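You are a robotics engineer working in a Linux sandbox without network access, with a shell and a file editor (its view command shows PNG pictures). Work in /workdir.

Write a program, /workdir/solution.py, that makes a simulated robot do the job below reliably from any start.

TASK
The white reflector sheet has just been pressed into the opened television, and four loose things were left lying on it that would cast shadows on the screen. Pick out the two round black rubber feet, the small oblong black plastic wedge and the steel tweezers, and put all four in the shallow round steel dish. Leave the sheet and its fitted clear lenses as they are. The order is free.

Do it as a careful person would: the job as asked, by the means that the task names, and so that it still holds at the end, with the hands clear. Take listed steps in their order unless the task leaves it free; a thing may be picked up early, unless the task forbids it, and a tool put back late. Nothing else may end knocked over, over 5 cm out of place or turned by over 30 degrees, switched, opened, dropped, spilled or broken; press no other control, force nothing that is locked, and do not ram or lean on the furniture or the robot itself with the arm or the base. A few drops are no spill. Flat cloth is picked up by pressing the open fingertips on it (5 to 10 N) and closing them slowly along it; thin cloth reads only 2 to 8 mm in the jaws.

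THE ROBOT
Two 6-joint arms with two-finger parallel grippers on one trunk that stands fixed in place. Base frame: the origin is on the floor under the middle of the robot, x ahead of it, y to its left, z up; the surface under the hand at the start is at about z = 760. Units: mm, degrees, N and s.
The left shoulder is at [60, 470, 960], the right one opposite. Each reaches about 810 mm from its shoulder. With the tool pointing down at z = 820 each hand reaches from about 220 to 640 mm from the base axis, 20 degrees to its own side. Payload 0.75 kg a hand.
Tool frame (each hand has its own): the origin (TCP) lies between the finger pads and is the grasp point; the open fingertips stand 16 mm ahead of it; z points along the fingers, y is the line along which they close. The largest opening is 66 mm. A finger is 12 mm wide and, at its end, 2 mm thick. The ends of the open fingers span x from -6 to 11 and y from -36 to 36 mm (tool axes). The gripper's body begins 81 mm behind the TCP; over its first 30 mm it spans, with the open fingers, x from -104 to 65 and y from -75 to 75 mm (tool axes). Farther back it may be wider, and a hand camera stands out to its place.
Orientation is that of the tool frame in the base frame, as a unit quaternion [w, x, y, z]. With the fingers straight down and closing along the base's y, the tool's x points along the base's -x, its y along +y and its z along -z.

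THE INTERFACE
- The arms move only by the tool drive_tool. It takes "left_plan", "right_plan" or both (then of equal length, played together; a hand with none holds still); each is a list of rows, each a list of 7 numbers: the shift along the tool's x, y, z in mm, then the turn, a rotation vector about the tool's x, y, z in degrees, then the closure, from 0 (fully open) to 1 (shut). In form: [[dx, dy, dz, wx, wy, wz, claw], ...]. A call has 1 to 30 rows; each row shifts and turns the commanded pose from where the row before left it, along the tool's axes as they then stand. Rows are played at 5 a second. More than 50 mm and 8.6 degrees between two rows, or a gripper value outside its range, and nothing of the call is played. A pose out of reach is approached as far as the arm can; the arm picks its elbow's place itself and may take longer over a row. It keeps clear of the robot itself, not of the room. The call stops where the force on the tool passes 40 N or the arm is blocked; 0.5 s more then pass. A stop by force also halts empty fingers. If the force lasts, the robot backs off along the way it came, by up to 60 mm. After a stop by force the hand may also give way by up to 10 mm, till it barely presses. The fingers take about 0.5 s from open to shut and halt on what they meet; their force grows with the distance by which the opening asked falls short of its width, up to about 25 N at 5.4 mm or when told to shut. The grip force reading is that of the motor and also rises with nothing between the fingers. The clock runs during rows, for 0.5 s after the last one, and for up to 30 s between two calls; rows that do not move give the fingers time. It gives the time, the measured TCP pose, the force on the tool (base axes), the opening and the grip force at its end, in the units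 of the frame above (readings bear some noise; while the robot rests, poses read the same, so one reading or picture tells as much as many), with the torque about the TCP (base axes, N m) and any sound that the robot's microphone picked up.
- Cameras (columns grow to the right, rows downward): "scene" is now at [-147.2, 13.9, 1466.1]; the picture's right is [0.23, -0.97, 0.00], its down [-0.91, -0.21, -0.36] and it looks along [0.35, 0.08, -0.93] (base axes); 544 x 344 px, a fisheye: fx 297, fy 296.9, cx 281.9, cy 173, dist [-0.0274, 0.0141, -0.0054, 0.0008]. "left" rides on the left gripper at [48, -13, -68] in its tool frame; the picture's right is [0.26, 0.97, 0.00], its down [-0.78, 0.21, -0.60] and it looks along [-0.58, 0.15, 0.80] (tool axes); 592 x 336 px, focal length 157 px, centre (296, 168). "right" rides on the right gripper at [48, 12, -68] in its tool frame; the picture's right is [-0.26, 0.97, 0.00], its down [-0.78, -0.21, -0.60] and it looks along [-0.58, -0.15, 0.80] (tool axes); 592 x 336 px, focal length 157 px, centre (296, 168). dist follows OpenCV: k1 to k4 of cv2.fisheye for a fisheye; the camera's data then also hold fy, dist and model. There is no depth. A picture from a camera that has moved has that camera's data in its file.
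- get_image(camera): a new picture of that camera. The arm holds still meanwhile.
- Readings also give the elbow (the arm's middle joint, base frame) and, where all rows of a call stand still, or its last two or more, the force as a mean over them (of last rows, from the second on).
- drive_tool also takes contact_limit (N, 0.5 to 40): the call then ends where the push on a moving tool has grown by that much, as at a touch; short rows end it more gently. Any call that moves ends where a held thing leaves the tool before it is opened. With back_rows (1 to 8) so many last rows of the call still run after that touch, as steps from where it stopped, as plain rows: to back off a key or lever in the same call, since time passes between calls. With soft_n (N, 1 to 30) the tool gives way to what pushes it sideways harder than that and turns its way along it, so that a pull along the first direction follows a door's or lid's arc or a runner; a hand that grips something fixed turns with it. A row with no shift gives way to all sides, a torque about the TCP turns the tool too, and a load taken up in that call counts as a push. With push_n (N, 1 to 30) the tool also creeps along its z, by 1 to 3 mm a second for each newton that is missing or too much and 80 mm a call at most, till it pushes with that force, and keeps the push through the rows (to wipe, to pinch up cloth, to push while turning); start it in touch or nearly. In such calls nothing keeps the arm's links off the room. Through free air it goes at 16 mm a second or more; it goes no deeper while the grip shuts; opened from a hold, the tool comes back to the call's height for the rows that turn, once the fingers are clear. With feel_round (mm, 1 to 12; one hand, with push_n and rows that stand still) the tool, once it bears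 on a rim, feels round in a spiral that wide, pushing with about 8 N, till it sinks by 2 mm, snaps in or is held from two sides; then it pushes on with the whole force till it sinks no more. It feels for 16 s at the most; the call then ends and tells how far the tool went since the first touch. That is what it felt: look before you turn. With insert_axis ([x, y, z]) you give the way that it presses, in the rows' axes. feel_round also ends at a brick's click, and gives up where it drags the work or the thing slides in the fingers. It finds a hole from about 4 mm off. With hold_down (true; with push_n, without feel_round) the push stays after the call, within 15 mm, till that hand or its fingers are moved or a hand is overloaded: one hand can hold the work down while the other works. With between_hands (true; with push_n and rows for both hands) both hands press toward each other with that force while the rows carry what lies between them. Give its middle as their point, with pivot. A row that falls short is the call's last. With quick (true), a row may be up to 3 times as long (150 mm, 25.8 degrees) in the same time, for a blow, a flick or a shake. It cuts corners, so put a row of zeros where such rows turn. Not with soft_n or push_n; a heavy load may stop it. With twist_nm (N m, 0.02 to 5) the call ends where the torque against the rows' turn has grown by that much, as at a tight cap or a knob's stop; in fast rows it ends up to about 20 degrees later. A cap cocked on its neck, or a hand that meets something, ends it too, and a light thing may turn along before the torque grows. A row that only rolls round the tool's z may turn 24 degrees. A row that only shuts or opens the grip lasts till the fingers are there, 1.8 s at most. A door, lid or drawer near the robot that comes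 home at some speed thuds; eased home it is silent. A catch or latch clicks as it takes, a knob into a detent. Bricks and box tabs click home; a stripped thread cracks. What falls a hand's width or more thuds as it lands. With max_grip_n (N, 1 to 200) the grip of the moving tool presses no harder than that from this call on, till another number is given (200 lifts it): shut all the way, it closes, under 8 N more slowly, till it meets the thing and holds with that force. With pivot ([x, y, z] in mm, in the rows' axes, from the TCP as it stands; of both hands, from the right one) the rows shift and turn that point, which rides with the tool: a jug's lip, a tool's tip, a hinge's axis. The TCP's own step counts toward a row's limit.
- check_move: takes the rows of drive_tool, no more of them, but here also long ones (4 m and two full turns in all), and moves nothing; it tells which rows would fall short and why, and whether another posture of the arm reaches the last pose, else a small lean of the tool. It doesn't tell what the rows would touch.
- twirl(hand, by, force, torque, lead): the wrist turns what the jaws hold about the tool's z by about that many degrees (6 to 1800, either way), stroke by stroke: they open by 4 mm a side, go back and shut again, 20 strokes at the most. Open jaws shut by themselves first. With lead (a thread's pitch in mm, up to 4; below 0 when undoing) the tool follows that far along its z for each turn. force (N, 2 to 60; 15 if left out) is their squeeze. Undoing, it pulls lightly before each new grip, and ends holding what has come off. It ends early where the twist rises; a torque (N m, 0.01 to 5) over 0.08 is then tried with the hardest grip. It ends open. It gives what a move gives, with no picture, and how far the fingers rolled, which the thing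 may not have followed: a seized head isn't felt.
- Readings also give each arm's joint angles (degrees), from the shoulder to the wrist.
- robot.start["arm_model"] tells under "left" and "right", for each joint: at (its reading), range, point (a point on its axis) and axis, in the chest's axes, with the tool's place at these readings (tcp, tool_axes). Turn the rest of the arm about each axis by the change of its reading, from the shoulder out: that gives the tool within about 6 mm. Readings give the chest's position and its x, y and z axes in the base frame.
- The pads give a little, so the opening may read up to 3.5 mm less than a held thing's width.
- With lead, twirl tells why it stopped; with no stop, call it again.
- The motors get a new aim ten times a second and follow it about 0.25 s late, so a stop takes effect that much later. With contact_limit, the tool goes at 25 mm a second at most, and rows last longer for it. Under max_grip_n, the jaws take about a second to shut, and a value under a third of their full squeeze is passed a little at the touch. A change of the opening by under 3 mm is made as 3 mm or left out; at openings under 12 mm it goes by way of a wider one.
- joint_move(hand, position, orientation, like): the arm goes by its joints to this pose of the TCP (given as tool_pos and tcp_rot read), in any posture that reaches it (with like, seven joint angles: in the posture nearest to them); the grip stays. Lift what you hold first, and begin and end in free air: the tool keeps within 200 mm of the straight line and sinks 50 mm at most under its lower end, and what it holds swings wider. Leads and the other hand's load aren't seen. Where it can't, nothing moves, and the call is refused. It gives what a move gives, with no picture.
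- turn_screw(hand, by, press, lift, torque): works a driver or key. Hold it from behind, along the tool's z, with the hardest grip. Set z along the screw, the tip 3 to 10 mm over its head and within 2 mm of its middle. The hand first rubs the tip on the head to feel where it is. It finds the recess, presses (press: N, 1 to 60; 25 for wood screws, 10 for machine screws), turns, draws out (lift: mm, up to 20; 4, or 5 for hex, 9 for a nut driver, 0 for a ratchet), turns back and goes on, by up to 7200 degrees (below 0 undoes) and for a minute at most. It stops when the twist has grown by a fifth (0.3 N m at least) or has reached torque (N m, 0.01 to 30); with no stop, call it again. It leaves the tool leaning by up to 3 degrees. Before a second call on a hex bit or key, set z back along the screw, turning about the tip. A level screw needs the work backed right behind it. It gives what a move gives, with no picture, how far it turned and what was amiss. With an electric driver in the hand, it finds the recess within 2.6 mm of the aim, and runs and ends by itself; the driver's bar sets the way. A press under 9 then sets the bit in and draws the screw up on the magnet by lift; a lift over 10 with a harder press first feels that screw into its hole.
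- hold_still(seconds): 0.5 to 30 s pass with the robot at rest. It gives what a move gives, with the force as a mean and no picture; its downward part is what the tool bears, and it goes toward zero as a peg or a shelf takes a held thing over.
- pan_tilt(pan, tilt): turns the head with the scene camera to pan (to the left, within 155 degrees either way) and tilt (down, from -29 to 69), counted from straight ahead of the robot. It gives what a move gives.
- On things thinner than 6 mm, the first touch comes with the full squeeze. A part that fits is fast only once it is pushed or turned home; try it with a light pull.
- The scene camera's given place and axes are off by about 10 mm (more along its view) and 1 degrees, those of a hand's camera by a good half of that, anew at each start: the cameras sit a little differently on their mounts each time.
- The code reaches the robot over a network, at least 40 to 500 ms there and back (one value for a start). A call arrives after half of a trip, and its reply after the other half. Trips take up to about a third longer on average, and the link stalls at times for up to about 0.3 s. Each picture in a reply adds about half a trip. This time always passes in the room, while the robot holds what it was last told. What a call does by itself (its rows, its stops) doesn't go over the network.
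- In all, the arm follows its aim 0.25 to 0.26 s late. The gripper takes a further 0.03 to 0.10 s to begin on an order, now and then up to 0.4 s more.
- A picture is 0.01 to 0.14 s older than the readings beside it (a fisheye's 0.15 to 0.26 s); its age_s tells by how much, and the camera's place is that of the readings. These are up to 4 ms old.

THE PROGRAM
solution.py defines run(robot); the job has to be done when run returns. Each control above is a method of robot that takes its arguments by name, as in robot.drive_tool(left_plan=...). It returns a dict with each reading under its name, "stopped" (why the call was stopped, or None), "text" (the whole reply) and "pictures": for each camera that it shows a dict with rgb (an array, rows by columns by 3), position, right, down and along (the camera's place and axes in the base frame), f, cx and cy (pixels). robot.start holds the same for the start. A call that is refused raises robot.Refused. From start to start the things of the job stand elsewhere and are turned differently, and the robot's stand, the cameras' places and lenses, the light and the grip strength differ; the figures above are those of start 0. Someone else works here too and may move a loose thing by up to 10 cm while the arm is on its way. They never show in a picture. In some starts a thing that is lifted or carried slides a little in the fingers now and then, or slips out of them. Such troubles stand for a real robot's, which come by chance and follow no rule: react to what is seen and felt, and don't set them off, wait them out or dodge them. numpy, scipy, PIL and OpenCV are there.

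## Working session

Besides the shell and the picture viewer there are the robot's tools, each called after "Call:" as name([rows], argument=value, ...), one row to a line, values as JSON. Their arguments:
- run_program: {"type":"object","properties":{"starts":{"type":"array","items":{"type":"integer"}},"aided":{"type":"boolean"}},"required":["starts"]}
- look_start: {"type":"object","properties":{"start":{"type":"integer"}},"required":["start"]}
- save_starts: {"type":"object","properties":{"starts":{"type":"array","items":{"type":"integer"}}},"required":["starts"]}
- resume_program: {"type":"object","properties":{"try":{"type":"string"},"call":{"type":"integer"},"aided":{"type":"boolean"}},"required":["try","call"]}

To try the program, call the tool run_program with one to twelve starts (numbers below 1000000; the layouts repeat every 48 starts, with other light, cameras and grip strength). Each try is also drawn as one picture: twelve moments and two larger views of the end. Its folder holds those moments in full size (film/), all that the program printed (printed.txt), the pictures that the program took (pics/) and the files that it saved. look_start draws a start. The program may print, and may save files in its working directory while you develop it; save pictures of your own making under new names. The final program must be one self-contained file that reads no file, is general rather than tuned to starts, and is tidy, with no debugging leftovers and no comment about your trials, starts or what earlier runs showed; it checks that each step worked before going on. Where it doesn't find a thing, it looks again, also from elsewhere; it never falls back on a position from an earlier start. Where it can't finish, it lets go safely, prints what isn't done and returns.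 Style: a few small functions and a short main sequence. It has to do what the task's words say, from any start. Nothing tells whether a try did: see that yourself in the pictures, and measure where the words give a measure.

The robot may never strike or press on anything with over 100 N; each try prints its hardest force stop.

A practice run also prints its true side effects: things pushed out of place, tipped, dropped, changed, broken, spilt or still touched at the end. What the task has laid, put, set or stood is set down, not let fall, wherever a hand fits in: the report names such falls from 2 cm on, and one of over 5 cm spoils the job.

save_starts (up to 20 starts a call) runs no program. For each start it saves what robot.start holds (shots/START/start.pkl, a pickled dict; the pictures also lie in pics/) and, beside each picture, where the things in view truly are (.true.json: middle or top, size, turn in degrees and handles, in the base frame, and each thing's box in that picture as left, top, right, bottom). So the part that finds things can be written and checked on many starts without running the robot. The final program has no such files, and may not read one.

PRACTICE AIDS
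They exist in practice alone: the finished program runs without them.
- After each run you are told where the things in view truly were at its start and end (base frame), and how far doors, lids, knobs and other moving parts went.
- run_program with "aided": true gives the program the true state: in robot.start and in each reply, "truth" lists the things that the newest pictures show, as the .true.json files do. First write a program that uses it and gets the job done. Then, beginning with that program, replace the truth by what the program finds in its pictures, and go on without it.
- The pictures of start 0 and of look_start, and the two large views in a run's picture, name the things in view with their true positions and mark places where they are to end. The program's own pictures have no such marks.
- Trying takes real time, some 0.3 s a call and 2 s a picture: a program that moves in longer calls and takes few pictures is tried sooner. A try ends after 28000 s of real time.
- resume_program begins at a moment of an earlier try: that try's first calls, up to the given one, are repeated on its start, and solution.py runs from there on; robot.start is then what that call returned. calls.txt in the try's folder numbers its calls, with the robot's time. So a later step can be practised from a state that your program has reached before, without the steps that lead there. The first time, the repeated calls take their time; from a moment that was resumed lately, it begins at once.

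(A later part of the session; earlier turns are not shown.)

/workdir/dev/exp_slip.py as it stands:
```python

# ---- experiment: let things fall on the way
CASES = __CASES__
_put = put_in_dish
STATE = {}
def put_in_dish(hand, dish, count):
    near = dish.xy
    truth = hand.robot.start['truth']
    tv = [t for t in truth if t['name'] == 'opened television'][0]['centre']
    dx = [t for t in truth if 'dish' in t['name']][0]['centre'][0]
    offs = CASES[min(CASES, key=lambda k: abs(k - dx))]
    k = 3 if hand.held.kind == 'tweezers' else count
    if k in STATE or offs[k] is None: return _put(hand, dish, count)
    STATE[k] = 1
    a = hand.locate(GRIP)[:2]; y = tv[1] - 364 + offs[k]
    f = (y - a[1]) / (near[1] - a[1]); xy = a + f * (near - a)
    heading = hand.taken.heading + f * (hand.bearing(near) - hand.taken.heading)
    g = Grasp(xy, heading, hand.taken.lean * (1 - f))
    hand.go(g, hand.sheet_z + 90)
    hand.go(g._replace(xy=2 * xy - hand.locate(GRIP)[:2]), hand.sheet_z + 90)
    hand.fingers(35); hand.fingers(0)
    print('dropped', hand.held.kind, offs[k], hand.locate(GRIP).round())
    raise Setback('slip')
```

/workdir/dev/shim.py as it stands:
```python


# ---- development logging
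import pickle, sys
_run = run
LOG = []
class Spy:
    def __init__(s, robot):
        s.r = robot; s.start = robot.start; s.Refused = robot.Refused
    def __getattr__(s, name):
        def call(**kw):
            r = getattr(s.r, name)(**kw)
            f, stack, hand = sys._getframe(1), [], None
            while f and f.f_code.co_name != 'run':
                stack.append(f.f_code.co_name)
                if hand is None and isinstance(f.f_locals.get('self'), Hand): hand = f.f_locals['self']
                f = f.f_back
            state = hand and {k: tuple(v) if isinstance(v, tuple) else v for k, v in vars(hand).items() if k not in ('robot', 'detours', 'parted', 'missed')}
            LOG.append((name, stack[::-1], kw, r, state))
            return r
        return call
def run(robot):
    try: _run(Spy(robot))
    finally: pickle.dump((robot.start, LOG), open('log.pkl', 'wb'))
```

Call:
run_program(starts=[2,1], aided=true)

```text
start 2: the program ran to its end; ended at 498 s after 421 calls; force stops 1, the hardest at 40 N; side effects: tweezers was dropped, not set down; steel tweezers was let fall 8 cm into its place; picture: runs/030_start2/film.png
truly, at the start (base frame, mm): black plastic wedge middle [442.0, -50.0, 777.0], turned -82.0 degrees; steel screw dish middle [366.0, -301.0, 774.0], turned -99.0 degrees; rubber foot middle [450.0, 0.0, 776.0], turned -90.0 degrees; rubber foot middle [450.0, 40.0, 775.0], turned -88.0 degrees; steel tweezers middle [439.0, 92.0, 773.0], turned -4.0 degrees; red probe of the LED tester middle [600.0, -272.0, 766.0], turned -98.0 degrees; black probe of the LED tester middle [630.0, -272.0, 766.0], turned -98.0 degrees; sprung leg of the steel tweezers middle [438.0, 92.0, 776.0], turned to 3.4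 degrees (shut 0.0, open 4.0); white reflector sheet middle [451.0, 199.0, 782.0], its own corners [[251.0, 548.0, 809.0], [251.0, -148.0, 809.0], [652.0, -148.0, 808.0], [652.0, 548.0, 808.0]], 100% lying open; opened television middle [450.0, 198.0, 788.0], turned -90.0 degrees
truly, at the end (base frame, mm): black plastic wedge middle [380.0, -320.0, 770.0], turned -151.0 degrees; steel screw dish middle [370.0, -306.0, 774.0], turned -97.0 degrees; rubber foot middle [378.0, -289.0, 770.0], turned -116.0 degrees; rubber foot middle [343.0, -300.0, 770.0], turned -166.0 degrees; steel tweezers middle [388.0, -183.0, 763.0], turned 4.0 degrees; sprung leg of the steel tweezers middle [388.0, -183.0, 767.0], turned to 3.4 degrees (shut 0.0, open 4.0); white reflector sheet middle [454.0, 211.0, 787.0], its own corners [[248.0, 558.0, 808.0], [260.0, -108.0, 807.0], [651.0, -137.0, 809.0], [651.0, 558.0, 809.0]], 93% lying open; opened television middle [448.0, 205.0, 788.0], turned -90.0 degrees; black lead of the multimeter middle [399.0, 590.0, 746.0]; red lead of the multimeter middle [438.0, 593.0, 757.0]; red probe of the LED tester middle [599.0, -272.0, 766.0], turned -98.0 degrees; black probe of the LED tester middle [628.0, -272.0, 766.0], turned -99.0 degrees
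truly, parts that move: sprung leg of the steel tweezers turns from 0 (shut) to 4 (open) degrees: 3.4 at the start, 3.3 to 3.5 on the way, 3.4 at the end; top drawer of the chest slides from 0 (shut) to 380 (open) mm: 0 at the start, 0 to 0 on the way, 0 at the end; second drawer of the chest slides from 0 (shut) to 380 (open) mm: 0 at the start, 0 to 0 on the way, 0 at the end
dropped wedge -45 [ 391. -211.  862.]
Trying again: slip
dropped foot -25 [ 396. -192.  863.]
Trying again: slip
dropped tweezers -15 [ 374. -182.  864.]
Trying again: slip
Trying again: the right arm stopped: stopped in row 1 (right hand): the force on the tool passed its limit at 40 N (the readings are from after the stop); the commanded pose is now the measured one
Trying again: the tweezers is not where it was
Trying again: the right hand does not hold the foot
Trying again: the right hand does not hold the foot
Trying again: the right hand does not hold the foot
Trying again: the left hand does not hold the foot
Trying again: the foot is not where it was
Not done: the dish shows 3 of the 3 black things, and no tweezers.

start 1: the program ran to its end; ended at 399 s after 312 calls; force stops 0; side effects: none; picture: runs/030_start1/film.png
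truly, at the start (base frame, mm): black plastic wedge middle [441.0, -50.0, 776.0], turned -82.0 degrees; steel screw dish middle [431.0, -352.0, 774.0], turned -123.0 degrees; rubber foot middle [450.0, -1.0, 776.0], turned -90.0 degrees; rubber foot middle [450.0, 40.0, 775.0], turned -89.0 degrees; steel tweezers middle [439.0, 92.0, 773.0], turned -4.0 degrees; sprung leg of the steel tweezers middle [438.0, 92.0, 776.0], turned to 3.4 degrees (shut 0.0, open 4.0); white reflector sheet middle [451.0, 199.0, 782.0], its own corners [[251.0, 548.0, 809.0], [251.0, -148.0, 809.0], [652.0, -148.0, 808.0], [652.0, 548.0, 808.0]], 100% lying open; opened television middle [450.0, 198.0, 788.0], turned -90.0 degrees; red probe of the LED tester middle [600.0, -273.0, 766.0], turned -98.0 degrees; heart pattern blanket middle [635.0, 93.0, 761.0], its own corners [[260.0, 583.0, 761.0], [260.0, -365.0, 761.0], [1010.0, -365.0, 761.0], [1010.0, 432.0, 761.0]], 100% lying open; black probe of the LED tester middle [630.0, -273.0, 766.0], turned -98.0 degrees
truly, at the end (base frame, mm): black plastic wedge middle [442.0, -367.0, 770.0], turned -159.0 degrees; steel screw dish middle [441.0, -346.0, 774.0], turned -124.0 degrees; rubber foot middle [451.0, -335.0, 770.0], turned -119.0 degrees; rubber foot middle [429.0, -330.0, 770.0], turned -124.0 degrees; steel tweezers middle [467.0, -339.0, 782.0], turned 18.0 degrees; sprung leg of the steel tweezers middle [466.0, -339.0, 785.0], turned to 3.4 degrees (shut 0.0, open 4.0); white reflector sheet middle [453.0, 200.0, 782.0], its own corners [[252.0, 549.0, 808.0], [253.0, -147.0, 808.0], [653.0, -147.0, 809.0], [653.0, 549.0, 809.0]], 100% lying open; opened television middle [450.0, 199.0, 788.0], turned -90.0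 degrees; black lead of the multimeter middle [399.0, 588.0, 746.0]; red lead of the multimeter middle [439.0, 589.0, 758.0]; red probe of the LED tester middle [599.0, -272.0, 766.0], turned -98.0 degrees; black probe of the LED tester middle [629.0, -272.0, 766.0], turned -99.0 degrees
truly, parts that move: sprung leg of the steel tweezers turns from 0 (shut) to 4 (open) degrees: 3.4 at the start, 3.3 to 3.4 on the way, 3.4 at the end; top drawer of the chest slides from 0 (shut) to 380 (open) mm: 0 at the start, 0 to 0 on the way, 0 at the end
dropped wedge -18 [ 437. -184.  853.]
Trying again: slip
dropped foot -70 [ 439. -238.  857.]
Trying again: slip
dropped tweezers -50 [ 416. -217.  857.]
Trying again: slip
All four things lie in the dish.
```

```bash
cd /workdir; cat dev/build.sh; wc -l dev/p1.py dev/p2.py; cat dev/p1.py
```

```text
cd /workdir; cat dev/p1.py dev/p2.py > dev/full.py
if [ "$1" = final ]; then cp dev/full.py solution.py; else cat dev/full.py dev/shim.py > solution.py; fi
python3 -c "import ast;ast.parse(open('/workdir/solution.py').read())"
  301 dev/p1.py
  522 dev/p2.py
  823 total
"""Clear the four loose things off the television's reflector sheet into the steel dish.

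The head camera finds the things and the dish; each hand then homes in with its own camera
and feels for the surface. What lies too far from the right hand, which alone reaches the
dish, is first moved over on the sheet by the left hand. Units: mm, degrees, N.
"""
from collections import namedtuple
from contextlib import suppress
from itertools import combinations, cycle, product

import cv2
import numpy as np
from scipy import ndimage
from scipy.optimize import least_squares
from scipy.spatial.transform import Rotation

TABLE_Z = 761                       # nominal heights; each hand measures its own
SHEET_HEIGHT = 11                   # of its flat middle over the table
SHEET_Z = TABLE_Z + SHEET_HEIGHT
SLOPE_WIDTH, SLOPE_HEIGHT = 55, 37  # of the sheet's raised ends
DISH_FLOOR, DISH_RIM = (38.5, 3), (51, 24)  # radius and height over the table
HALF_HEIGHT = 3.5                   # of the things
GRIP = np.array([1, 0, 12.5])       # where a thing's middle sits in the fingers (tool axes)
FINGERTIPS = np.array([[6, -33.5, 16], [6, 33.5, 16]])  # their corners toward the camera, when open
FULL_OPENING = 66
SHOULDERS = {"left": (60, 470, 960), "right": (60, -470, 960)}
PARKS = {"left": (300, 380, 990), "right": (330, -330, 990)}
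WRIST, REACH = 212, 570             # grip to wrist, and wrist to shoulder at the most
EASY_LEAN, MOST_LEAN = 22, 45
TRAIL = 7                           # a sinking hand stays so far over its command
CARRY = 75                          # height over the sheet that clears the television's rim
BLACK_PLACES = [(0, -21), (19, 6), (-9, 16)]    # in the dish: ahead and to the left of its middle
TWEEZERS_PLACE, TWEEZERS_SLOPE = (30, -4), 16   # points on the floor, the other end over the rim
ROUNDS = 20

# A stray thing lies on the table. Height is that of its ground over the flat sheet; wall is the
# heading across a wall or slope of the television that is within a finger's reach of it.
Thing = namedtuple("Thing", "kind xy heading tint stray height wall", defaults=(False, 0, None))
Dish = namedtuple("Dish", "xy floor view")
Grasp = namedtuple("Grasp", "xy heading lean")
SIZES = {"wedge": (34, 10), "foot": (20, 20), "tweezers": (125, 10)}


# ---------------------------------------------------------------- geometry

def unit(heading):
    return np.stack([np.cos(np.radians(heading)), np.sin(np.radians(heading))], -1)


def heading_of(vector):
    return np.degrees(np.arctan2(vector[1], vector[0]))


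def wrapped(degrees, period=360):
    return (degrees + period / 2) % period - period / 2


def distance(a, b):
    return np.linalg.norm(np.subtract(a, b), axis=-1)


def turned(degrees):
    return Rotation.from_rotvec(degrees, degrees=True).as_matrix()


def tool_axes(heading, lean):
    """Fingers down, closing across `heading`, their tips leaning toward it by `lean`."""
    return turned([0, 0, heading]) @ turned([0, -lean, 0]) @ np.diag([-1.0, 1, -1])


class View:
    """A picture together with the place and axes of its camera."""

    def __init__(self, picture, position=None, axes=None):
        self.picture = picture
        self.position = picture["position"] if position is None else position
        self.axes = np.c_[picture["right"], picture["down"], picture["along"]] if axes is None else axes
        self.focus = np.array([picture["f"], picture.get("fy", picture["f"])])
        self.middle = np.array([picture["cx"], picture["cy"]])

    def pixels(self, points):
        local = (points - self.position) @ self.axes
        flat = local[..., :2] / np.maximum(local[..., 2:], 1e-3)
        if self.picture.get("model") == "fisheye":
            radius = np.linalg.norm(flat, axis=-1, keepdims=True) + 1e-9
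            angle = np.arctan(radius)
            flat *= angle / radius * np.polyval([*self.picture["dist"][::-1], 1], angle ** 2)
        return flat * self.focus + self.middle

    def on_plane(self, pixels, z):
        """Where the rays of a hand camera's pixels meet the level z."""
        rays = np.c_[(pixels - self.middle) / self.focus, np.ones(len(pixels))] @ self.axes.T
        return self.position[:2] + rays[:, :2] * (z - self.position[2]) / rays[:, 2:]

    def from_above(self, centre, half, z, step=1):
        """The picture laid onto the level z (rows along x), and the xy of each of its pixels."""
        x, y = (np.arange(c - h, c + h + 0.5, step) for c, h in zip(centre, np.broadcast_to(half, 2)))
        grid = np.stack(np.meshgrid(x, y, [z], indexing="ij"), -1)[:, :, 0]
        source = (self.pixels(grid) - 0.5).astype(np.float32)
        image = cv2.remap(self.picture["rgb"], source, None, cv2.INTER_LINEAR)
        return image.astype(np.float32), grid[..., :2]


# ---------------------------------------------------------------- seeing

def disc(diameter):
    return cv2.getStructuringElement(cv2.MORPH_ELLIPSE, (diameter, diameter))


def contrast_to_sheet(image):
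    """0 on the white sheet, more on what is darker or (as steel is) bluer; 1 off it and on the fingers."""
    logs = np.log(cv2.GaussianBlur(image, (0, 0), 0.8) + 4)
    warm = logs[..., :2].mean(-1)
    shade = warm - 1.5 * np.clip(logs[..., 2] - warm, -0.2, 0.2)
    dark = warm < np.percentile(warm, 90) - 0.85
    hidden = ndimage.binary_propagation(cv2.erode(np.uint8(dark), disc(31)), mask=dark, border_value=1)
    contrast = 1 - np.exp(-cv2.morphologyEx(shade, cv2.MORPH_BLACKHAT, disc(37)))
    return np.where(ndimage.binary_dilation(hidden, iterations=2), 1, contrast)


def tints(image):
    """Red and blue against green, whatever the brightness."""
    logs = np.log(cv2.GaussianBlur(image, (0, 0), 1.5) + 6)
    return logs[..., ::2] - logs[..., 1:2]


def contrast_to_table(image, tint):
    """Near 0 on the coloured blanket and wood, near 1 on patches of the given grey."""
    likeness = 0.9 * np.exp(-(distance(tints(image), tint) / 0.12) ** 2) * cv2.erode(np.uint8(image.any(-1)), disc(7))
    return cv2.dilate(cv2.morphologyEx(likeness, cv2.MORPH_OPEN, disc(5)), disc(3))


def classify(points, peak):
    """The kind, middle and heading of the thing that a blob is, by its size and contrast; or None."""
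    centre = points.mean(0)
    variances, directions = np.linalg.eigh(np.cov(points.T))
    (across, along), axis = np.sqrt(np.abs(variances)), directions[:, 1]
    if 24 < along < 42 and 1.5 < across < 6.5:
        reach = (points - centre) @ axis
        return "tweezers", centre + axis * (reach.max() + reach.min()) / 2, heading_of(axis)
    solidity = len(points) / (4 * np.pi * across * along + 1)   # the lenses are fainter and ragged
    if (solidity > 0.95 and peak > 0.48 or solidity > 0.75 and peak > 0.75) and across > 2.1 and 4.5 < along < 13:
        return "foot" if along < 7.7 else "wedge", centre, heading_of(axis) if along > 1.5 * across else None


def pieces(mask):
    """The connected parts of a mask, each as the rows and columns of its pixels."""
    labels, _ = ndimage.label(mask)
    return list(ndimage.value_indices(labels, ignore_value=0).values())


def largest(mask):
    return max(pieces(mask), key=lambda part: len(part[0]))


def blobs(contrast, image, grid):
    """The things that stand out in a contrast map; each is cut out at half its own contrast.

    Of a blob that is no thing as a whole, the solid black part may be one that touches something else.
    """
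    cores, tint, things = np.zeros(contrast.shape, bool), tints(image), []
    for part in pieces((contrast > 0.15) & (contrast < 1)):
        cores[part] = contrast[part] > np.clip(0.4 * np.percentile(contrast[part], 80), 0.15, 0.4)
    solid = cv2.dilate(cv2.morphologyEx(contrast * cores, cv2.MORPH_OPEN, disc(9)), disc(7)) > 0.63
    for whole in pieces(cores):
        for part in (whole, tuple(index[solid[whole]] for index in whole)):
            shape = len(part[0]) > 150 and classify(grid[part], np.percentile(contrast[part], 90))
            if shape:
                things.append(Thing(*shape, np.median(tint[part], axis=0)))
                break
    return things


def things_near(view, xy, level, tint=None):
    """The things round a place: dark ones on the sheet or, given a tint, ones of that on the table."""
    image, grid = view.from_above(xy, 150, level + HALF_HEIGHT)
    return blobs(contrast_to_sheet(image) if tint is None else contrast_to_table(image, tint), image, grid)


def edges_of(image):
    """Edges as complex numbers: of size 1 where sharp, at twice the angle of their slope."""
    logs = np.log(cv2.GaussianBlur(image, (0, 0), 1) + 15)
    slope = np.gradient(logs, axis=0) + 1j * np.gradient(logs, axis=1)
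    edges = (slope ** 2).sum(-1)
    return edges / (np.abs(edges) + 0.03 ** 2)


def outline_votes(edges, half, outline):
    """For each pixel, how much of an outline round it lies on edges (0 to 1).

    outline(points) gives the points' distance from it and the direction across it, as complex numbers do.
    """
    steps = np.arange(-half, half + 1)
    off, across = outline(steps[:, None] + 1j * steps)
    weight = np.exp(-off ** 2 / 2)
    kernel = weight / weight.sum() * np.exp(2j * np.angle(across))
    return cv2.filter2D(edges.real, -1, kernel.real) + cv2.filter2D(edges.imag, -1, kernel.imag)


def find_dish(view, near, within, table_levels, step=1):
    """The dish, by the circles of its floor and rim; or None."""
    best, dish = 0.38, None
    for z in table_levels:
        votes = 0
        for radius, height in (DISH_FLOOR, DISH_RIM):
            image, grid = view.from_above(near, within + 55, z + height, step)
            votes += outline_votes(edges_of(image), int(radius / step) + 3, lambda p: (abs(p) - radius / step, p)) / 2
        votes *= distance(grid, near) < within
        if votes.max() > best:
            best, dish = votes.max(), Dish(grid.reshape(-1, 2)[votes.argmax()], z + DISH_FLOOR[1], view)
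    return dish


def black_area(dish):
    image, grid = dish.view.from_above(dish.xy, 40, dish.floor + HALF_HEIGHT)
    inside = distance(grid, dish.xy) < DISH_FLOOR[0] - 2.5
    logs, plane = np.log(image.mean(-1)[inside] + 5), np.c_[grid[inside], np.ones(inside.sum())]
    over_gleam = logs - np.median(logs) - 0.3
    for _ in range(3):      # the steel gleams more on one side
        bare = over_gleam >= -0.3
        over_gleam = logs - plane @ np.linalg.lstsq(plane[bare], logs[bare], rcond=None)[0]
    return np.sum(over_gleam < -0.5)


def black_things_in(dish):
    """How many they are, by the dark area on the dish's floor."""
    return min(int(black_area(dish) / 310 + 0.4), 3)


def tweezers_score(dish):
    image, grid = dish.view.from_above(dish.xy, 90, dish.floor + 15)
    edges, inside = edges_of(image), distance(grid, dish.xy) < 30

    def sides(points, turn):
        return np.where(abs((points / turn).real) < 40, abs((points / turn).imag) - 5, 9), 1j * turn

    return max(outline_votes(edges, 42, lambda p: sides(p, np.exp(1j * angle)))[inside].max()
               for angle in np.radians(range(0, 180, 3)))


def tweezers_in(dish):
    """Whether two long parallel edges run through the dish."""
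    return bool(tweezers_score(dish) > 0.68)


def fingertip_corner(pictures, expected, inward):
    """The top corner of an open finger: of the shape round the expected pixel that is dark in all pictures."""
    (left, top), zoom = np.int32(expected) - [28, 36], 4
    grey = np.max([p["rgb"][top:top + 72, left:left + 56].mean(-1) for p in pictures], axis=0)
    grey = cv2.resize(grey, None, fx=zoom, fy=zoom, interpolation=cv2.INTER_CUBIC)
    finger = np.transpose(largest(grey <= np.percentile(grey, [3, 85]).mean())[::-1])
    return (finger[np.argmax(finger @ [0.4 * inward, -1])] + 0.5) / zoom + [left, top]


def printed_dots(picture):
    """The pixels of the small dark dots that stand alone on the sheet."""
    grey = picture["rgb"].mean(-1).astype(np.float32)
    paper = cv2.morphologyEx(cv2.GaussianBlur(grey, (0, 0), 0.7), cv2.MORPH_CLOSE, np.ones((13, 13)))
    dark = np.where(paper > 0.55 * np.percentile(grey, 90), 1 - grey / np.maximum(paper, 1), 1)
    labels, _ = ndimage.label(ndimage.binary_dilation(dark > 0.17, iterations=2))
    weight = np.clip(dark - 0.05, 0, 1)
    small = [k for k, box in enumerate(ndimage.find_objects(labels), 1)
             if max(labels[box].shape) < 15 and dark[box].max() > 0.25]
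    return np.reshape(ndimage.center_of_mass(weight, labels, small), (-1, 2))[:, ::-1] + 0.5


def fit_tilt(views, pivots):
    """How the hand truly stands turned from its readings, and the sheet's height; or None.

    Both are chosen so that the dots seen from several places fall onto the same spots.
    """
    dots = [printed_dots(view.picture) for view in views]

    def spots(x):
        result = []
        for view, pivot, pixels, play in zip(views, pivots, dots, x[4:].reshape(-1, 6)):
            turn = turned(x[:3] + 0.3 * play[:3])
            moved = View(view.picture, pivot + turn @ (view.position - pivot) + 0.7 * play[3:], turn @ view.axes)
            result.append(moved.on_plane(pixels, SHEET_Z + x[3]))
        return result

    def pairs(x, within):
        xy = spots(x)
        return [(a, i, b, j) for a, b in combinations(range(len(views)), 2)
                for i, j in np.argwhere(distance(xy[a][:, None], xy[b]) < within)]

    def misfit(x, matched):
        xy = spots(x)
        gaps = [(xy[a][i] - xy[b][j]) * 400 / (120 + distance(xy[a][i], pivots[a][:2])) for a, i, b, j in matched]
        return np.r_[np.ravel(gaps), x[:3] / [6, 6, 3], x[3] / 8, x[4:]]

    def refined(x):
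        for within in (5, 3, 1.5):
            x = least_squares(misfit, x, loss="soft_l1", args=(pairs(x, within),)).x
        return x

    guesses = [np.r_[guess, np.zeros(6 * len(views))]
               for guess in product(range(-10, 11, 2), range(-10, 11, 2), (-6, 0, 6), (-8, 0, 8))]
    guesses.sort(key=lambda guess: -len(pairs(guess, 3.5)))
    best = max(map(refined, guesses[:4]), key=lambda x: len(pairs(x, 1)))
    return (best[:3], SHEET_Z + best[3]) if len(pairs(best, 1)) >= max(10, sum(map(len, dots)) / 2) else None
```

```bash
cd /workdir; cat dev/p2.py
```

```text
class Survey:
    """What the head camera shows: the things on the sheet, the free room there, and where the dish is."""

    def __init__(self, picture, shift):
        view = View(picture, picture["position"] + [*shift, 0])
        image, self.grid = view.from_above((450, 90), 350, SHEET_Z + HALF_HEIGHT)
        at_rim, _ = view.from_above((450, 90), 350, SHEET_Z + SLOPE_HEIGHT)
        contrast, sheet = contrast_to_sheet(image), np.zeros(image.shape[:2], bool)
        sheet[largest(contrast_to_sheet(at_rim) < 1)] = True
        inward = ndimage.distance_transform_edt(sheet, sampling=(0.85, 1))  # the long sides slope more widely
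        self.to_edge = inward - ndimage.distance_transform_edt(~sheet)
        self.to_mark = ndimage.distance_transform_edt(contrast < 0.09)
        self.things = self.on_sheet(blobs(contrast, image, self.grid))
        self.spots = self.grid[::110, ::110][self.to_edge[::110, ::110] > 60]
        dish, beside = find_dish(view, (450, -280), 230, [TABLE_Z], step=2), self.grid[sheet].min(0) + [190, -130]
        self.dish_places = [dish.xy, beside] if dish else [beside]

    def at(self, chart, xy):
        return ndimage.map_coordinates(chart, np.moveaxis([xy - self.grid[0, 0]], -1, 0), order=0, mode="nearest")[0]

    def on_sheet(self, things):
        return [thing for thing in things if self.at(self.to_edge, thing.xy) > 5]

    def grounded(self, thing):
        """The thing with its height and its wall."""
        to_edge = self.at(self.to_edge, thing.xy)
        across = self.at(self.to_edge, thing.xy + 20 * np.eye(2)) - self.at(self.to_edge, thing.xy - 20 * np.eye(2))
        height = -SHEET_HEIGHT if thing.stray else SLOPE_HEIGHT * max(1 - to_edge / SLOPE_WIDTH, 0)
        return thing._replace(height=height, wall=heading_of(across) if -60 < to_edge < SLOPE_WIDTH + 17 else None)

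    def room(self, spots, heading, kind):
        """How far a thing laid at each spot, and the fingers, stay off the sheet's slopes and what is on it."""
        line = spots + np.linspace(-0.5, 0.5, 11)[:, None, None] * np.subtract(*SIZES[kind]) * unit(heading)
        along = np.minimum(self.at(self.to_edge, line) - SLOPE_WIDTH - 31, self.at(self.to_mark, line) - 20).min(0)
        return np.minimum(along, self.at(self.to_mark, spots) - 30)


# ---------------------------------------------------------------- one arm

class Setback(Exception):
    """A step did not work; the robot looks anew and tries again."""


class Hand:
    """An arm whose soft joints and skewed readings are made good by feedback and by its camera."""

    def __init__(self, robot, name):
        self.robot, self.name, self.shoulder = robot, name, np.array(SHOULDERS[name])
        self.read(robot.start)
        self.aim, self.aim_axes, self.opening = self.tcp, self.read_axes, FULL_OPENING
        self.tilt, self.mount_error, self.sheet_z = np.zeros(3), np.zeros(3), SHEET_Z
        self.calibrated, self.detours = False, cycle([(0, 0), (-30, 40), (-60, 10), (-10, -30)])
        self.held, self.taken = None, None      # a thing and its grasp
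        self.missed, self.parted = [], []       # grasps that failed; things where they left the hand

    def read(self, reply):
        w, x, y, z = reply[f"{self.name}_tcp_rot"]
        self.read_axes = Rotation.from_quat([x, y, z, w]).as_matrix()
        self.tcp = np.array(reply[f"{self.name}_tool_pos"], float)
        self.gap, self.load = reply[f"{self.name}_finger_gap"], reply[f"{self.name}_force"][2]

    def bearing(self, point):
        return heading_of(np.subtract(point[:2], self.shoulder[:2]))

    def skew(self, point):
        """The turn from read to true axes; it swings round with the arm."""
        return turned(turned([0, 0, self.bearing(point)]) @ self.tilt)

    def locate(self, tool_point):
        return self.tcp + self.skew(self.tcp) @ self.read_axes @ tool_point

    def tips_z(self):
        return min(self.locate([x, 0, 16])[2] for x in (-6, 6))

    def lean_for(self, xy, heading):
        """The least lean at which the hand reaches xy on the sheet; both may be arrays."""
        needed = np.full(np.shape(xy)[:-1], 90.0)
        for lean in range(MOST_LEAN, -1, -1):
            out = distance(xy - WRIST * np.sin(np.radians(lean)) * unit(heading), self.shoulder[:2])
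            up = SHEET_Z + WRIST * np.cos(np.radians(lean)) - self.shoulder[2]
            needed = np.where(np.hypot(out, up) <= REACH, lean, needed)
        return needed

    def most_lean(self, xy):
        """The lean up to which the wrist stays bent near the table; straightened, it would flip."""
        return min(0.077 * distance(xy, self.shoulder[:2]) - 8, MOST_LEAN)

    def over(self, xy):
        """The easiest pose over a place."""
        return Grasp(xy, self.bearing(xy), float(self.lean_for(xy, self.bearing(xy))))

    def drive(self, tcp, axes, pace=40, rests=1, **options):
        """Take the commanded pose straight to this one."""
        turn = Rotation.from_matrix(self.aim_axes.T @ axes).as_rotvec(degrees=True)
        count = int(max(distance(tcp, self.aim) / pace, np.linalg.norm(turn) / 8)) + 1
        claw = 1 - self.opening / FULL_OPENING
        rows = [[*(tcp - self.aim) @ self.aim_axes @ turned(turn * k / count) / count, *turn / count, claw]
                for k in range(count)] + [[0] * 6 + [claw]] * rests
        reply = self.robot.drive_tool(**{f"{self.name}_plan": np.array(rows).tolist()}, **options)
        self.read(reply)
        stopped = reply["stopped"] or "out of reach" in reply["text"] and "out of reach"
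        self.aim, self.aim_axes = (self.tcp, self.read_axes) if stopped else (tcp, axes)
        return stopped

    def swing_to(self, tcp, axes):
        """Go by the joints into the arm's usual posture: the way out for a wrist that has flipped."""
        x, y, z, w = Rotation.from_matrix(axes).as_quat().tolist()
        reply = self.robot.joint_move(hand=self.name, position=tcp.tolist(), orientation=[w, x, y, z],
                                      like=self.robot.start[f"{self.name}_joint angles"])
        self.read(reply)
        self.aim, self.aim_axes = (self.tcp, self.read_axes) if reply["stopped"] else (tcp, axes)
        return reply["stopped"]

    def go(self, grasp, z, pace=40):
        """Move the grip through free air to the level z over a grasp."""
        axes = tool_axes(grasp.heading, grasp.lean)
        tcp = np.array([*grasp.xy, z]) - axes @ GRIP
        stopped = self.drive(tcp, self.skew(tcp).T @ axes, pace)
        if stopped == "out of reach":
            stopped = self.swing_to(tcp, self.skew(tcp).T @ axes)
        if stopped:
            raise Setback(f"the {self.name} arm stopped: {stopped}")

    def lower(self, grasp, level):
        """Step down till the fingertips are at a level or bear on something, steering over the grasp."""
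        wanted = self.skew(self.tcp).T @ tool_axes(grasp.heading, grasp.lean)
        while self.tips_z() > level + 1:
            aside = np.clip(0.8 * (grasp.xy - self.locate(GRIP)[:2]), -12, 12)
            xy = np.clip(self.aim[:2] + aside, self.tcp[:2] - 30, self.tcp[:2] + 30)
            z = self.aim[2] - np.clip(0.6 * (self.tips_z() - level), 3, 25)
            turn = Rotation.from_matrix(wanted @ self.read_axes.T).as_rotvec(degrees=True)
            stopped = self.drive(np.array([*xy, z]), turned(np.clip(turn / 2, -4, 4)) @ self.aim_axes, rests=0)
            if stopped:
                raise Setback(f"the {self.name} arm stopped: {stopped}")
            if self.tcp[2] - self.aim[2] > TRAIL + (6 if self.tips_z() < level + 12 else 14):
                return

    def touch(self, lowest):
        """Creep straight down to a light touch and take the load off again. False if none came."""
        before = (np.inf, 0)
        for _ in range(15):
            self.drive(self.aim, self.aim_axes, rests=5, push_n=2, insert_axis=(-self.aim_axes[2]).tolist())
            self.aim = np.array([*self.aim[:2], self.tcp[2] - TRAIL - 3])
            if self.tips_z() < lowest:
                break
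            if before[0] - self.tcp[2] < 1 and self.load - before[1] < 1.5:
                self.drive(self.aim + [0, 0, 3], self.aim_axes, rests=0)
                return True
            before = (self.tcp[2], self.load)
        return False

    def rise(self, z):
        """Lift the fingertips to the level z. The shoulder leads, or the wrist would drag them inward."""
        if self.tips_z() < z - 5 and self.load > 0:
            swing = turned([*3.5 * unit(self.bearing(self.tcp) - 90), 0])
            self.drive(self.shoulder + swing @ (self.aim - self.shoulder), swing @ self.aim_axes, rests=0)
        for _ in range(4):
            if self.tips_z() < z - 5:
                self.drive(self.aim + [0, 0, z - self.tips_z()], self.aim_axes, pace=20)

    def fingers(self, opening):
        self.opening = opening
        self.drive(self.aim, self.aim_axes, rests=3)

    def park(self):
        self.rise(self.sheet_z + CARRY - 10)
        self.opening = FULL_OPENING
        if distance(self.locate(GRIP), PARKS[self.name]) > 40:
            self.go(self.over(PARKS[self.name][:2]), PARKS[self.name][2])

    def look(self):
        return self.corrected(self.robot.get_image(camera=self.name)["pictures"][self.name], self.tcp, self.read_axes)

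    def views_round(self, grasp):
        """Pictures from over a grasp and then, as long as more are asked for, from places round it."""
        for xy in (grasp.xy, *grasp.xy + 60 * unit(grasp.heading + np.array([180, 90, 0, -90]))):
            lean = self.lean_for(xy, grasp.heading)
            if lean <= MOST_LEAN:
                pose = Grasp(xy, grasp.heading, np.clip(grasp.lean, lean, MOST_LEAN))
                self.go(pose, self.sheet_z + CARRY + 15, pace=30)
                yield self.look()

    def corrected(self, picture, tcp, read_axes):
        given, skew = View(picture), self.skew(tcp)
        return View(picture, tcp + skew @ (given.position + read_axes @ self.mount_error - tcp), skew @ given.axes)

    def calibrate(self, xy):
        """Look at the sheet round xy from several places; learn the camera's seat and the hand's skew."""
        xy = xy + next(self.detours)
        heading, shots = self.bearing(xy), []
        ahead, left = unit(heading), unit(heading + 90)
        for offset, height in ((-10 * ahead, 145), (-35 * ahead + 40 * left, 100), (-35 * ahead - 40 * left, 100),
                               (-75 * ahead, 100), (-20 * ahead, 70)):
            lean = min(self.lean_for(xy + offset + 15 * ahead, heading), MOST_LEAN)
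            self.go(Grasp(xy + offset, heading, lean), SHEET_Z + height)
            shots.append((self.look().picture, self.tcp, self.read_axes))
        given, tips = View(shots[-1][0]), self.tcp + FINGERTIPS @ self.read_axes.T
        corners = [fingertip_corner([shot[0] for shot in shots], pixel, np.sign(given.middle[0] - pixel[0]))
                   for pixel in given.pixels(tips)]
        seat = least_squares(lambda error: (given.pixels(tips - self.read_axes @ error) - corners).ravel(), np.zeros(3))
        if np.abs(seat.fun).max() > 3 or np.linalg.norm(seat.x) > 25:
            raise Setback(f"the {self.name} camera does not show the fingertips")
        self.mount_error, self.tilt = seat.x, np.zeros(3)
        fit = fit_tilt([self.corrected(*shot) for shot in shots], [shot[1] for shot in shots])
        if not fit:
            raise Setback(f"the {self.name} camera shows too little of the sheet")
        self.tilt, self.sheet_z, self.calibrated = turned([0, 0, -heading]) @ fit[0], fit[1], True
        return things_near(self.corrected(*shots[0]), xy, self.sheet_z)


# ---------------------------------------------------------------- planning

def held_behind(thing):
    """How far behind its middle a thing is held: the tweezers so that the fingers come down in the dish."""
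    return 15 if thing.kind == "tweezers" and thing.wall is None else 0


def grasp_for(hand, thing, others=(), least_lean=0):
    """The grasp that needs least lean, keeps the fingers off the other things and has not failed before."""
    bearing, options = hand.bearing(thing.xy), []
    turns = [0, -20, 20, -40, 40, -60, 60] if thing.heading is None else [wrapped(thing.heading - bearing, 180)]
    if thing.wall is not None:      # close along the wall and lean off it, as far as the thing's length allows
        play, least_lean = (45 * thing.stray, 12 * thing.stray) if thing.kind == "tweezers" else (180, 25 * thing.stray)
        turns = [np.clip(wrapped(thing.wall - bearing, 180), turns[0] - play, turns[0] + play)]
    for turn in turns:
        xy = thing.xy - held_behind(thing) * unit(bearing + turn)
        lean = float(hand.lean_for(xy, bearing + turn))
        fingers = xy + np.outer([-20, 20], unit(bearing + turn + 90))
        room = min([distance(fingers, other.xy).min() for other in others] + [25])
        grasp = Grasp(xy, bearing + turn, max(lean, min(least_lean, hand.most_lean(xy))))
        failures = sum(distance(xy, old.xy) < 20 and abs(grasp.heading - old.heading) < 30 for old in hand.missed)
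        options.append((lean + 0.1 * abs(turn) - 4 * room + 15 * failures + 200 * (lean > MOST_LEAN), grasp))
    return min(options, key=lambda option: option[0])[1]


def relay_spot(left, right, thing, survey):
    """Where and how the left hand should lay a thing on the free, flat sheet for the right one, or None."""
    spots, options = survey.grid[::6, ::6].reshape(-1, 2), []
    direct, fetch = grasp_for(right, thing).lean, grasp_for(left, thing).lean
    if direct <= EASY_LEAN or thing.stray:
        return None
    for heading in range(-30, 61, 10):
        room = survey.room(spots, heading, thing.kind)
        xy, cramped = spots[room > -8] - held_behind(thing) * unit(heading), np.maximum(-room[room > -8], 0)
        bearing = heading_of((xy - right.shoulder[:2]).T)
        exact, farther = (right.lean_for(xy + slack * unit(bearing), bearing if thing.heading is None else heading)
                          for slack in (0, 15))
        put, pick = left.lean_for(xy, heading), np.minimum(farther, exact + 30)
        lean = np.maximum(put, pick)
        cost = lean + 0.3 * (put + pick) + 3 * cramped + 0.02 * (distance(xy, thing.xy) + abs(heading + 20))
        options += [(cost[k], Grasp(xy[k], heading, put[k])) for k in np.flatnonzero(lean.clip(fetch) < direct - 5)]
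    return min(options, key=lambda option: option[0], default=(0, None))[1]


def shift_between(listed, seen):
    """The shift that lays the most things of one list onto their like in the other."""
    def misfit(shift):
        return 0.05 * np.linalg.norm(shift) + sum(
            min([distance(a.xy + shift, b.xy) for b in seen if a.kind == b.kind] + [15]) for a in listed)

    shifts = [b.xy - a.xy for a in listed for b in seen if a.kind == b.kind and distance(a.xy, b.xy) < 70]
    return min(shifts, key=misfit, default=np.zeros(2))


def place_in(dish, hand, count):
    """How to set the held thing down in a dish that holds so many black things, and at what level."""
    tweezers = hand.held.kind == "tweezers"
    (ahead, left), slope = (TWEEZERS_PLACE, TWEEZERS_SLOPE) if tweezers else (BLACK_PLACES[min(count, 2)], 0)
    heading = min(hand.bearing(dish.xy), 25)
    xy = dish.xy + (ahead - held_behind(hand.held)) * unit(heading) + left * unit(heading + 90)
    lean = max(min(hand.taken.lean + slope, hand.most_lean(xy)), hand.lean_for(xy, heading))
    return Grasp(xy, heading, lean), dish.floor + 45 * np.sin(np.radians(slope))


# ---------------------------------------------------------------- finding

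def sight(hand, thing, within, views):
    """The thing, from the first view that shows its like near its place, and the others round it."""
    for view in views:
        seen = things_near(view, thing.xy, hand.sheet_z + thing.height, thing.tint if thing.stray else None)
        like = [other for other in seen
                if distance(other.xy, thing.xy) < within and (other.kind == "tweezers") == (thing.kind == "tweezers")]
        if like:
            found = min(like, key=lambda other: distance(other.xy, thing.xy) + 20 * (other.kind != thing.kind))
            others = [other for other in seen if other is not found]
            return Thing(*found[:3], thing.tint if thing.stray else found.tint, *thing[4:]), others
    raise Setback(f"the {thing.kind} is not where it was")


def sight_dish(hand, view, near, within):
    return find_dish(view, near, within, hand.sheet_z - SHEET_HEIGHT + np.arange(-9, 10, 3))


def hover_over_dish(hand, places):
    """Look for the dish round these places, stay over it and return it."""
    for near in places:
        for view in hand.views_round(hand.over(near)):
            dish = sight_dish(hand, view, near, 140)
            if dish and distance(dish.xy, hand.locate(GRIP)[:2]) > 40:
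                dish = sight_dish(hand, next(hand.views_round(hand.over(dish.xy)), view), dish.xy, 30)
            if dish:
                return dish
    raise Setback("the dish is not to be seen")


def search_table(hand):
    """A thing that lies on the table near where it left the hand, in a list."""
    for thing in hand.parted:
        with suppress(Setback):
            return [sight(hand, thing, 90, hand.views_round(hand.over(thing.xy)))[0]]
    return []


def search_sheet(hand, survey):
    """Go over the part of the sheet that the hand reaches till its camera shows things there."""
    things = []
    for grasp in map(hand.over, survey.spots):
        if not things and grasp.lean <= EASY_LEAN:
            things = survey.on_sheet(things_near(next(hand.views_round(grasp)), grasp.xy, hand.sheet_z))
    hand.park()
    return things


# ---------------------------------------------------------------- handling

def check_hold(hand):
    widest = SIZES[hand.held.kind][1] if hand.held.wall is None else SIZES["wedge"][0]
    if not 2 < hand.gap < widest + 3:
        raise Setback(f"the {hand.name} hand does not hold the {hand.held.kind}")


def follow(hand, thing, grasp, views):
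    """The thing and its grasp, corrected by pictures from close by."""
    seen, _ = sight(hand, thing, 18, views)
    heading = grasp.heading
    if thing.wall is None and None not in (thing.heading, seen.heading):
        heading += wrapped(seen.heading - heading, 180)
    return thing._replace(xy=seen.xy), Grasp(seen.xy - held_behind(thing) * unit(heading), heading, grasp.lean)


def straddle(hand, thing, grasp):
    """Bring the fingertips down on either side of the thing, to a light touch."""
    for _ in range(4):
        level = hand.sheet_z + thing.height
        hand.lower(grasp, level + 18)
        above = hand.look()
        thing, grasp = follow(hand, thing, grasp, [above])
        hand.lower(grasp, level + 11)
        if not hand.touch(level - 20):
            raise Setback(f"nothing was felt beside the {thing.kind}")
        if thing.wall is None:
            hand.sheet_z = np.clip(hand.tips_z() - thing.height, SHEET_Z - 12, SHEET_Z + 12)
        thing, grasp = follow(hand, thing, grasp, [hand.look(), above])    # a finger's shadow may hide it now
        ahead, aside = unit(grasp.heading + np.array([0, 90])) @ (grasp.xy - hand.locate(GRIP)[:2])
        if abs(ahead) < 0.2 * np.clip(SIZES[thing.kind][0], 25, 50) and abs(aside) < 6:
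            return grasp
        hand.rise(level + 35)
    raise Setback(f"the fingers did not come round the {thing.kind}")


def pick(hand, thing, least_lean=0):
    """Home in on a thing, take it and lift it."""
    thing, others = sight(hand, thing, 45, hand.views_round(grasp_for(hand, thing, least_lean=least_lean)))
    grasp, width = grasp_for(hand, thing, others, least_lean), SIZES[thing.kind][1]
    if grasp.lean > MOST_LEAN:
        raise Setback(f"the {thing.kind} lies out of the {hand.name} hand's reach")
    uneven = thing.wall is not None or bool(hand.missed)
    hand.missed.append(grasp)
    hand.go(grasp, hand.sheet_z + 60 + max(thing.height, 0))
    with suppress(Setback):
        thing, grasp = follow(hand, thing, grasp, [hand.look()])
    hand.opening = width + 22 if thing.wall is None else 48
    hand.held, hand.taken = thing, straddle(hand, thing, grasp)
    while uneven and hand.opening > width + 14:     # a finger on a slope or a lens can sink as it closes
        hand.fingers(hand.opening - 14)
        hand.touch(hand.tips_z() - 15)
    hand.fingers(0)
    check_hold(hand)
    hand.rise(hand.sheet_z + CARRY)
    check_hold(hand)
    hand.missed.clear()


def set_down(hand, grasp, level):
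    """Lower the held thing till it rests at about that level."""
    hand.lower(grasp, level + 12)
    felt = hand.touch(level - 15)
    check_hold(hand)
    if not felt or hand.tips_z() > level + 18:
        raise Setback(f"the {hand.held.kind} did not come to rest where it should")


def let_go(hand):
    hand.parted.append(hand.held._replace(xy=hand.locate(GRIP)[:2], stray=True, height=-SHEET_HEIGHT))
    hand.fingers(hand.gap + 10)
    hand.held = None
    hand.rise(hand.sheet_z + CARRY)


def lay_down(hand, grasp, level):
    hand.go(grasp, hand.sheet_z + CARRY, pace=30)
    check_hold(hand)
    if hand.held.kind == "tweezers":    # their points would pierce the sheet if pressed on it
        hand.lower(grasp._replace(lean=grasp.lean + 2), level + 9)
    else:
        set_down(hand, grasp, level)
    let_go(hand)


def clear(hand):
    """Empty the hand safely and park it: what it still holds goes back to where it was taken."""
    if hand.held:
        level = hand.sheet_z + hand.held.height
        if hand.gap > 2 and distance(hand.locate(GRIP), [*hand.taken.xy, level]) > 25:
            hand.rise(hand.sheet_z + CARRY)
            lay_down(hand, hand.taken, level)
        else:
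            let_go(hand)
    hand.park()


def put_in_dish(hand, dish, count):
    """Carry the held thing to the dish, look again from just over its rim, and set the thing down."""
    for _ in range(3):
        grasp, _ = place_in(dish, hand, count)
        hand.go(grasp, hand.sheet_z + CARRY, pace=30)
        check_hold(hand)
        hand.lower(grasp, dish.floor + 42)
        seen = sight_dish(hand, hand.look(), dish.xy, 20)
        if seen:
            set_down(hand, *place_in(seen, hand, count))
            return let_go(hand)
        hand.rise(hand.sheet_z + CARRY)
        dish = hover_over_dish(hand, [dish.xy])
    raise Setback(f"the {hand.held.kind} did not come down in the dish")


# ---------------------------------------------------------------- the job

class Job:
    """Each round looks at the sheet and into the dish anew, and moves one thing on."""

    def __init__(self, robot):
        self.robot, self.left, self.right = robot, Hand(robot, "left"), Hand(robot, "right")
        self.shift, self.tried = np.zeros(2), []
        self.dish, self.black_in, self.tweezers_in = None, 0, False
        robot.pan_tilt(pan=-5, tilt=55)

    def clear_hands(self):
        clear(self.left)
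        clear(self.right)

    def survey(self):
        self.clear_hands()
        survey = Survey(self.robot.get_image(camera="scene")["pictures"]["scene"], self.shift)
        if not self.right.calibrated:
            places = [thing.xy for thing in survey.things] or survey.spots
            seen = self.right.calibrate(min(places, key=lambda xy: distance(xy, self.right.shoulder[:2])))
            self.shift = shift_between(survey.things, seen)
            return self.survey()
        return survey

    def check_dish(self, survey):
        self.dish = hover_over_dish(self.right, ([self.dish.xy] if self.dish else []) + survey.dish_places)
        self.tweezers_in = tweezers_in(self.dish)
        self.black_in = max(black_things_in(self.dish), self.black_in if self.tweezers_in else 0)

    def next_thing(self, survey):
        """The nearest thing still to be moved, the tweezers last; or None. Missing ones are searched for."""
        things = survey.things
        if len(things) + self.black_in + self.tweezers_in >= 4:
            self.right.parted.clear()
        else:
            things = things + search_table(self.right)
            things = things or search_sheet(self.right, survey) or search_sheet(self.left, survey)

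        def order(thing):
            attempts = sum(distance(thing.xy, xy) < 15 for xy in self.tried)
            return attempts // 3, thing.kind == "tweezers", distance(thing.xy, self.right.shoulder[:2])

        return min(map(survey.grounded, things), key=order, default=None)

    def move(self, thing, survey):
        self.tried.append(thing.xy)
        spot = relay_spot(self.left, self.right, thing, survey)
        if spot:
            self.right.park()
            if not self.left.calibrated:
                self.left.calibrate(thing.xy)
            pick(self.left, thing, spot.lean)
            lay_down(self.left, spot._replace(lean=max(spot.lean, self.left.taken.lean)), self.left.sheet_z)
        else:
            pick(self.right, thing)
            put_in_dish(self.right, self.dish, self.black_in)

    def finish(self):
        try:
            self.clear_hands()
        except (Setback, self.robot.Refused) as trouble:
            print("The hands are not clear:", trouble)
        if self.black_in >= 3 and self.tweezers_in:
            print("All four things lie in the dish.")
        else:
            print(f"Not done: the dish shows {self.black_in} of the 3 black things, and",
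                  "the tweezers." if self.tweezers_in else "no tweezers.")


def run(robot):
    job = Job(robot)
    for _ in range(ROUNDS):
        try:
            survey = job.survey()
            job.check_dish(survey)
            thing = job.next_thing(survey)
            if not thing:
                break
            job.move(thing, survey)
        except (Setback, robot.Refused) as trouble:
            print("Trying again:", trouble)
    job.finish()
```

```bash
cd /workdir; ls runs | tail -8; ls runs/030_start2; cat runs/030_start2/printed.txt | tail -40; cat dev/trk.sh; cat dev/mq.py | head -30
```

```text
028_start18
028_start20
028_start9
029_start1
029_start2
029_start5
030_start1
030_start2
calls.txt
film
film.png
log.pkl
pics
printed.txt
solution.py
dropped wedge -45 [ 391. -211.  862.]
Trying again: slip
dropped foot -25 [ 396. -192.  863.]
Trying again: slip
dropped tweezers -15 [ 374. -182.  864.]
Trying again: slip
Trying again: the right arm stopped: stopped in row 1 (right hand): the force on the tool passed its limit at 40 N (the readings are from after the stop); the commanded pose is now the measured one
Trying again: the tweezers is not where it was
Trying again: the right hand does not hold the foot
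Trying again: the right hand does not hold the foot
Trying again: the right hand does not hold the foot
Trying again: the left hand does not hold the foot
Trying again: the foot is not where it was
Not done: the dish shows 3 of the 3 black things, and no tweezers.
python dev/lg.py $1 | grep PIC | cut -c1-190 | awk '{k=$6$7$8$9$10; if(k!=p) print; p=k}' | sed 's/ PIC//; s/views_round.look//; s/move.//; s/hover_over_dish//'
import sys,pickle,numpy as np,cv2
# mq.py cols scale run:idx...
cols,scale=int(sys.argv[1]),float(sys.argv[2]);ims=[];C={}
for a in sys.argv[3:]:
    run,i=a.split(':');i=int(i)
    if run not in C: C[run]=pickle.load(open(f'runs/{run}/log.pkl','rb'))[1]
    L=C[run]
    while L[i][0]!='get_image': i+=1
    p=list(L[i][3]['pictures'].values())[0]['rgb'][...,::-1]
    im=cv2.resize(p[90:230,200:450],(592,336),interpolation=cv2.INTER_CUBIC) if L[i][2]['camera']=='scene' else p
    o=cv2.resize(im,None,fx=scale,fy=scale,interpolation=cv2.INTER_CUBIC);cv2.putText(o,f'{run[-2:]}:{i} '+'/'.join(L[i][1][1:4]),(3,14),0,.5,(0,160,0),2);ims.append(o)
while len(ims)%cols: ims.append(0*ims[0])
cv2.imwrite('dev/m.png',np.vstack([np.hstack(ims[i:i+cols]) for i in range(0,len(ims),cols)]))
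```

```bash
cd /workdir; grep -n -i "stop" runs/030_start2/calls.txt | head -20; cat dev/shim.py; cat dev/build_slip.sh
```

```text
# ---- development logging
import pickle, sys
_run = run
LOG = []
class Spy:
    def __init__(s, robot):
        s.r = robot; s.start = robot.start; s.Refused = robot.Refused
    def __getattr__(s, name):
        def call(**kw):
            r = getattr(s.r, name)(**kw)
            f, stack, hand = sys._getframe(1), [], None
            while f and f.f_code.co_name != 'run':
                stack.append(f.f_code.co_name)
                if hand is None and isinstance(f.f_locals.get('self'), Hand): hand = f.f_locals['self']
                f = f.f_back
            state = hand and {k: tuple(v) if isinstance(v, tuple) else v for k, v in vars(hand).items() if k not in ('robot', 'detours', 'parted', 'missed')}
            LOG.append((name, stack[::-1], kw, r, state))
            return r
        return call
def run(robot):
    try: _run(Spy(robot))
    finally: pickle.dump((robot.start, LOG), open('log.pkl', 'wb'))
cd /workdir; sh dev/build.sh; sed "s/__CASES__/$1/" dev/exp_slip.py >> solution.py; sed -i 's/^ROUNDS = 20/ROUNDS = 14/' solution.py
```

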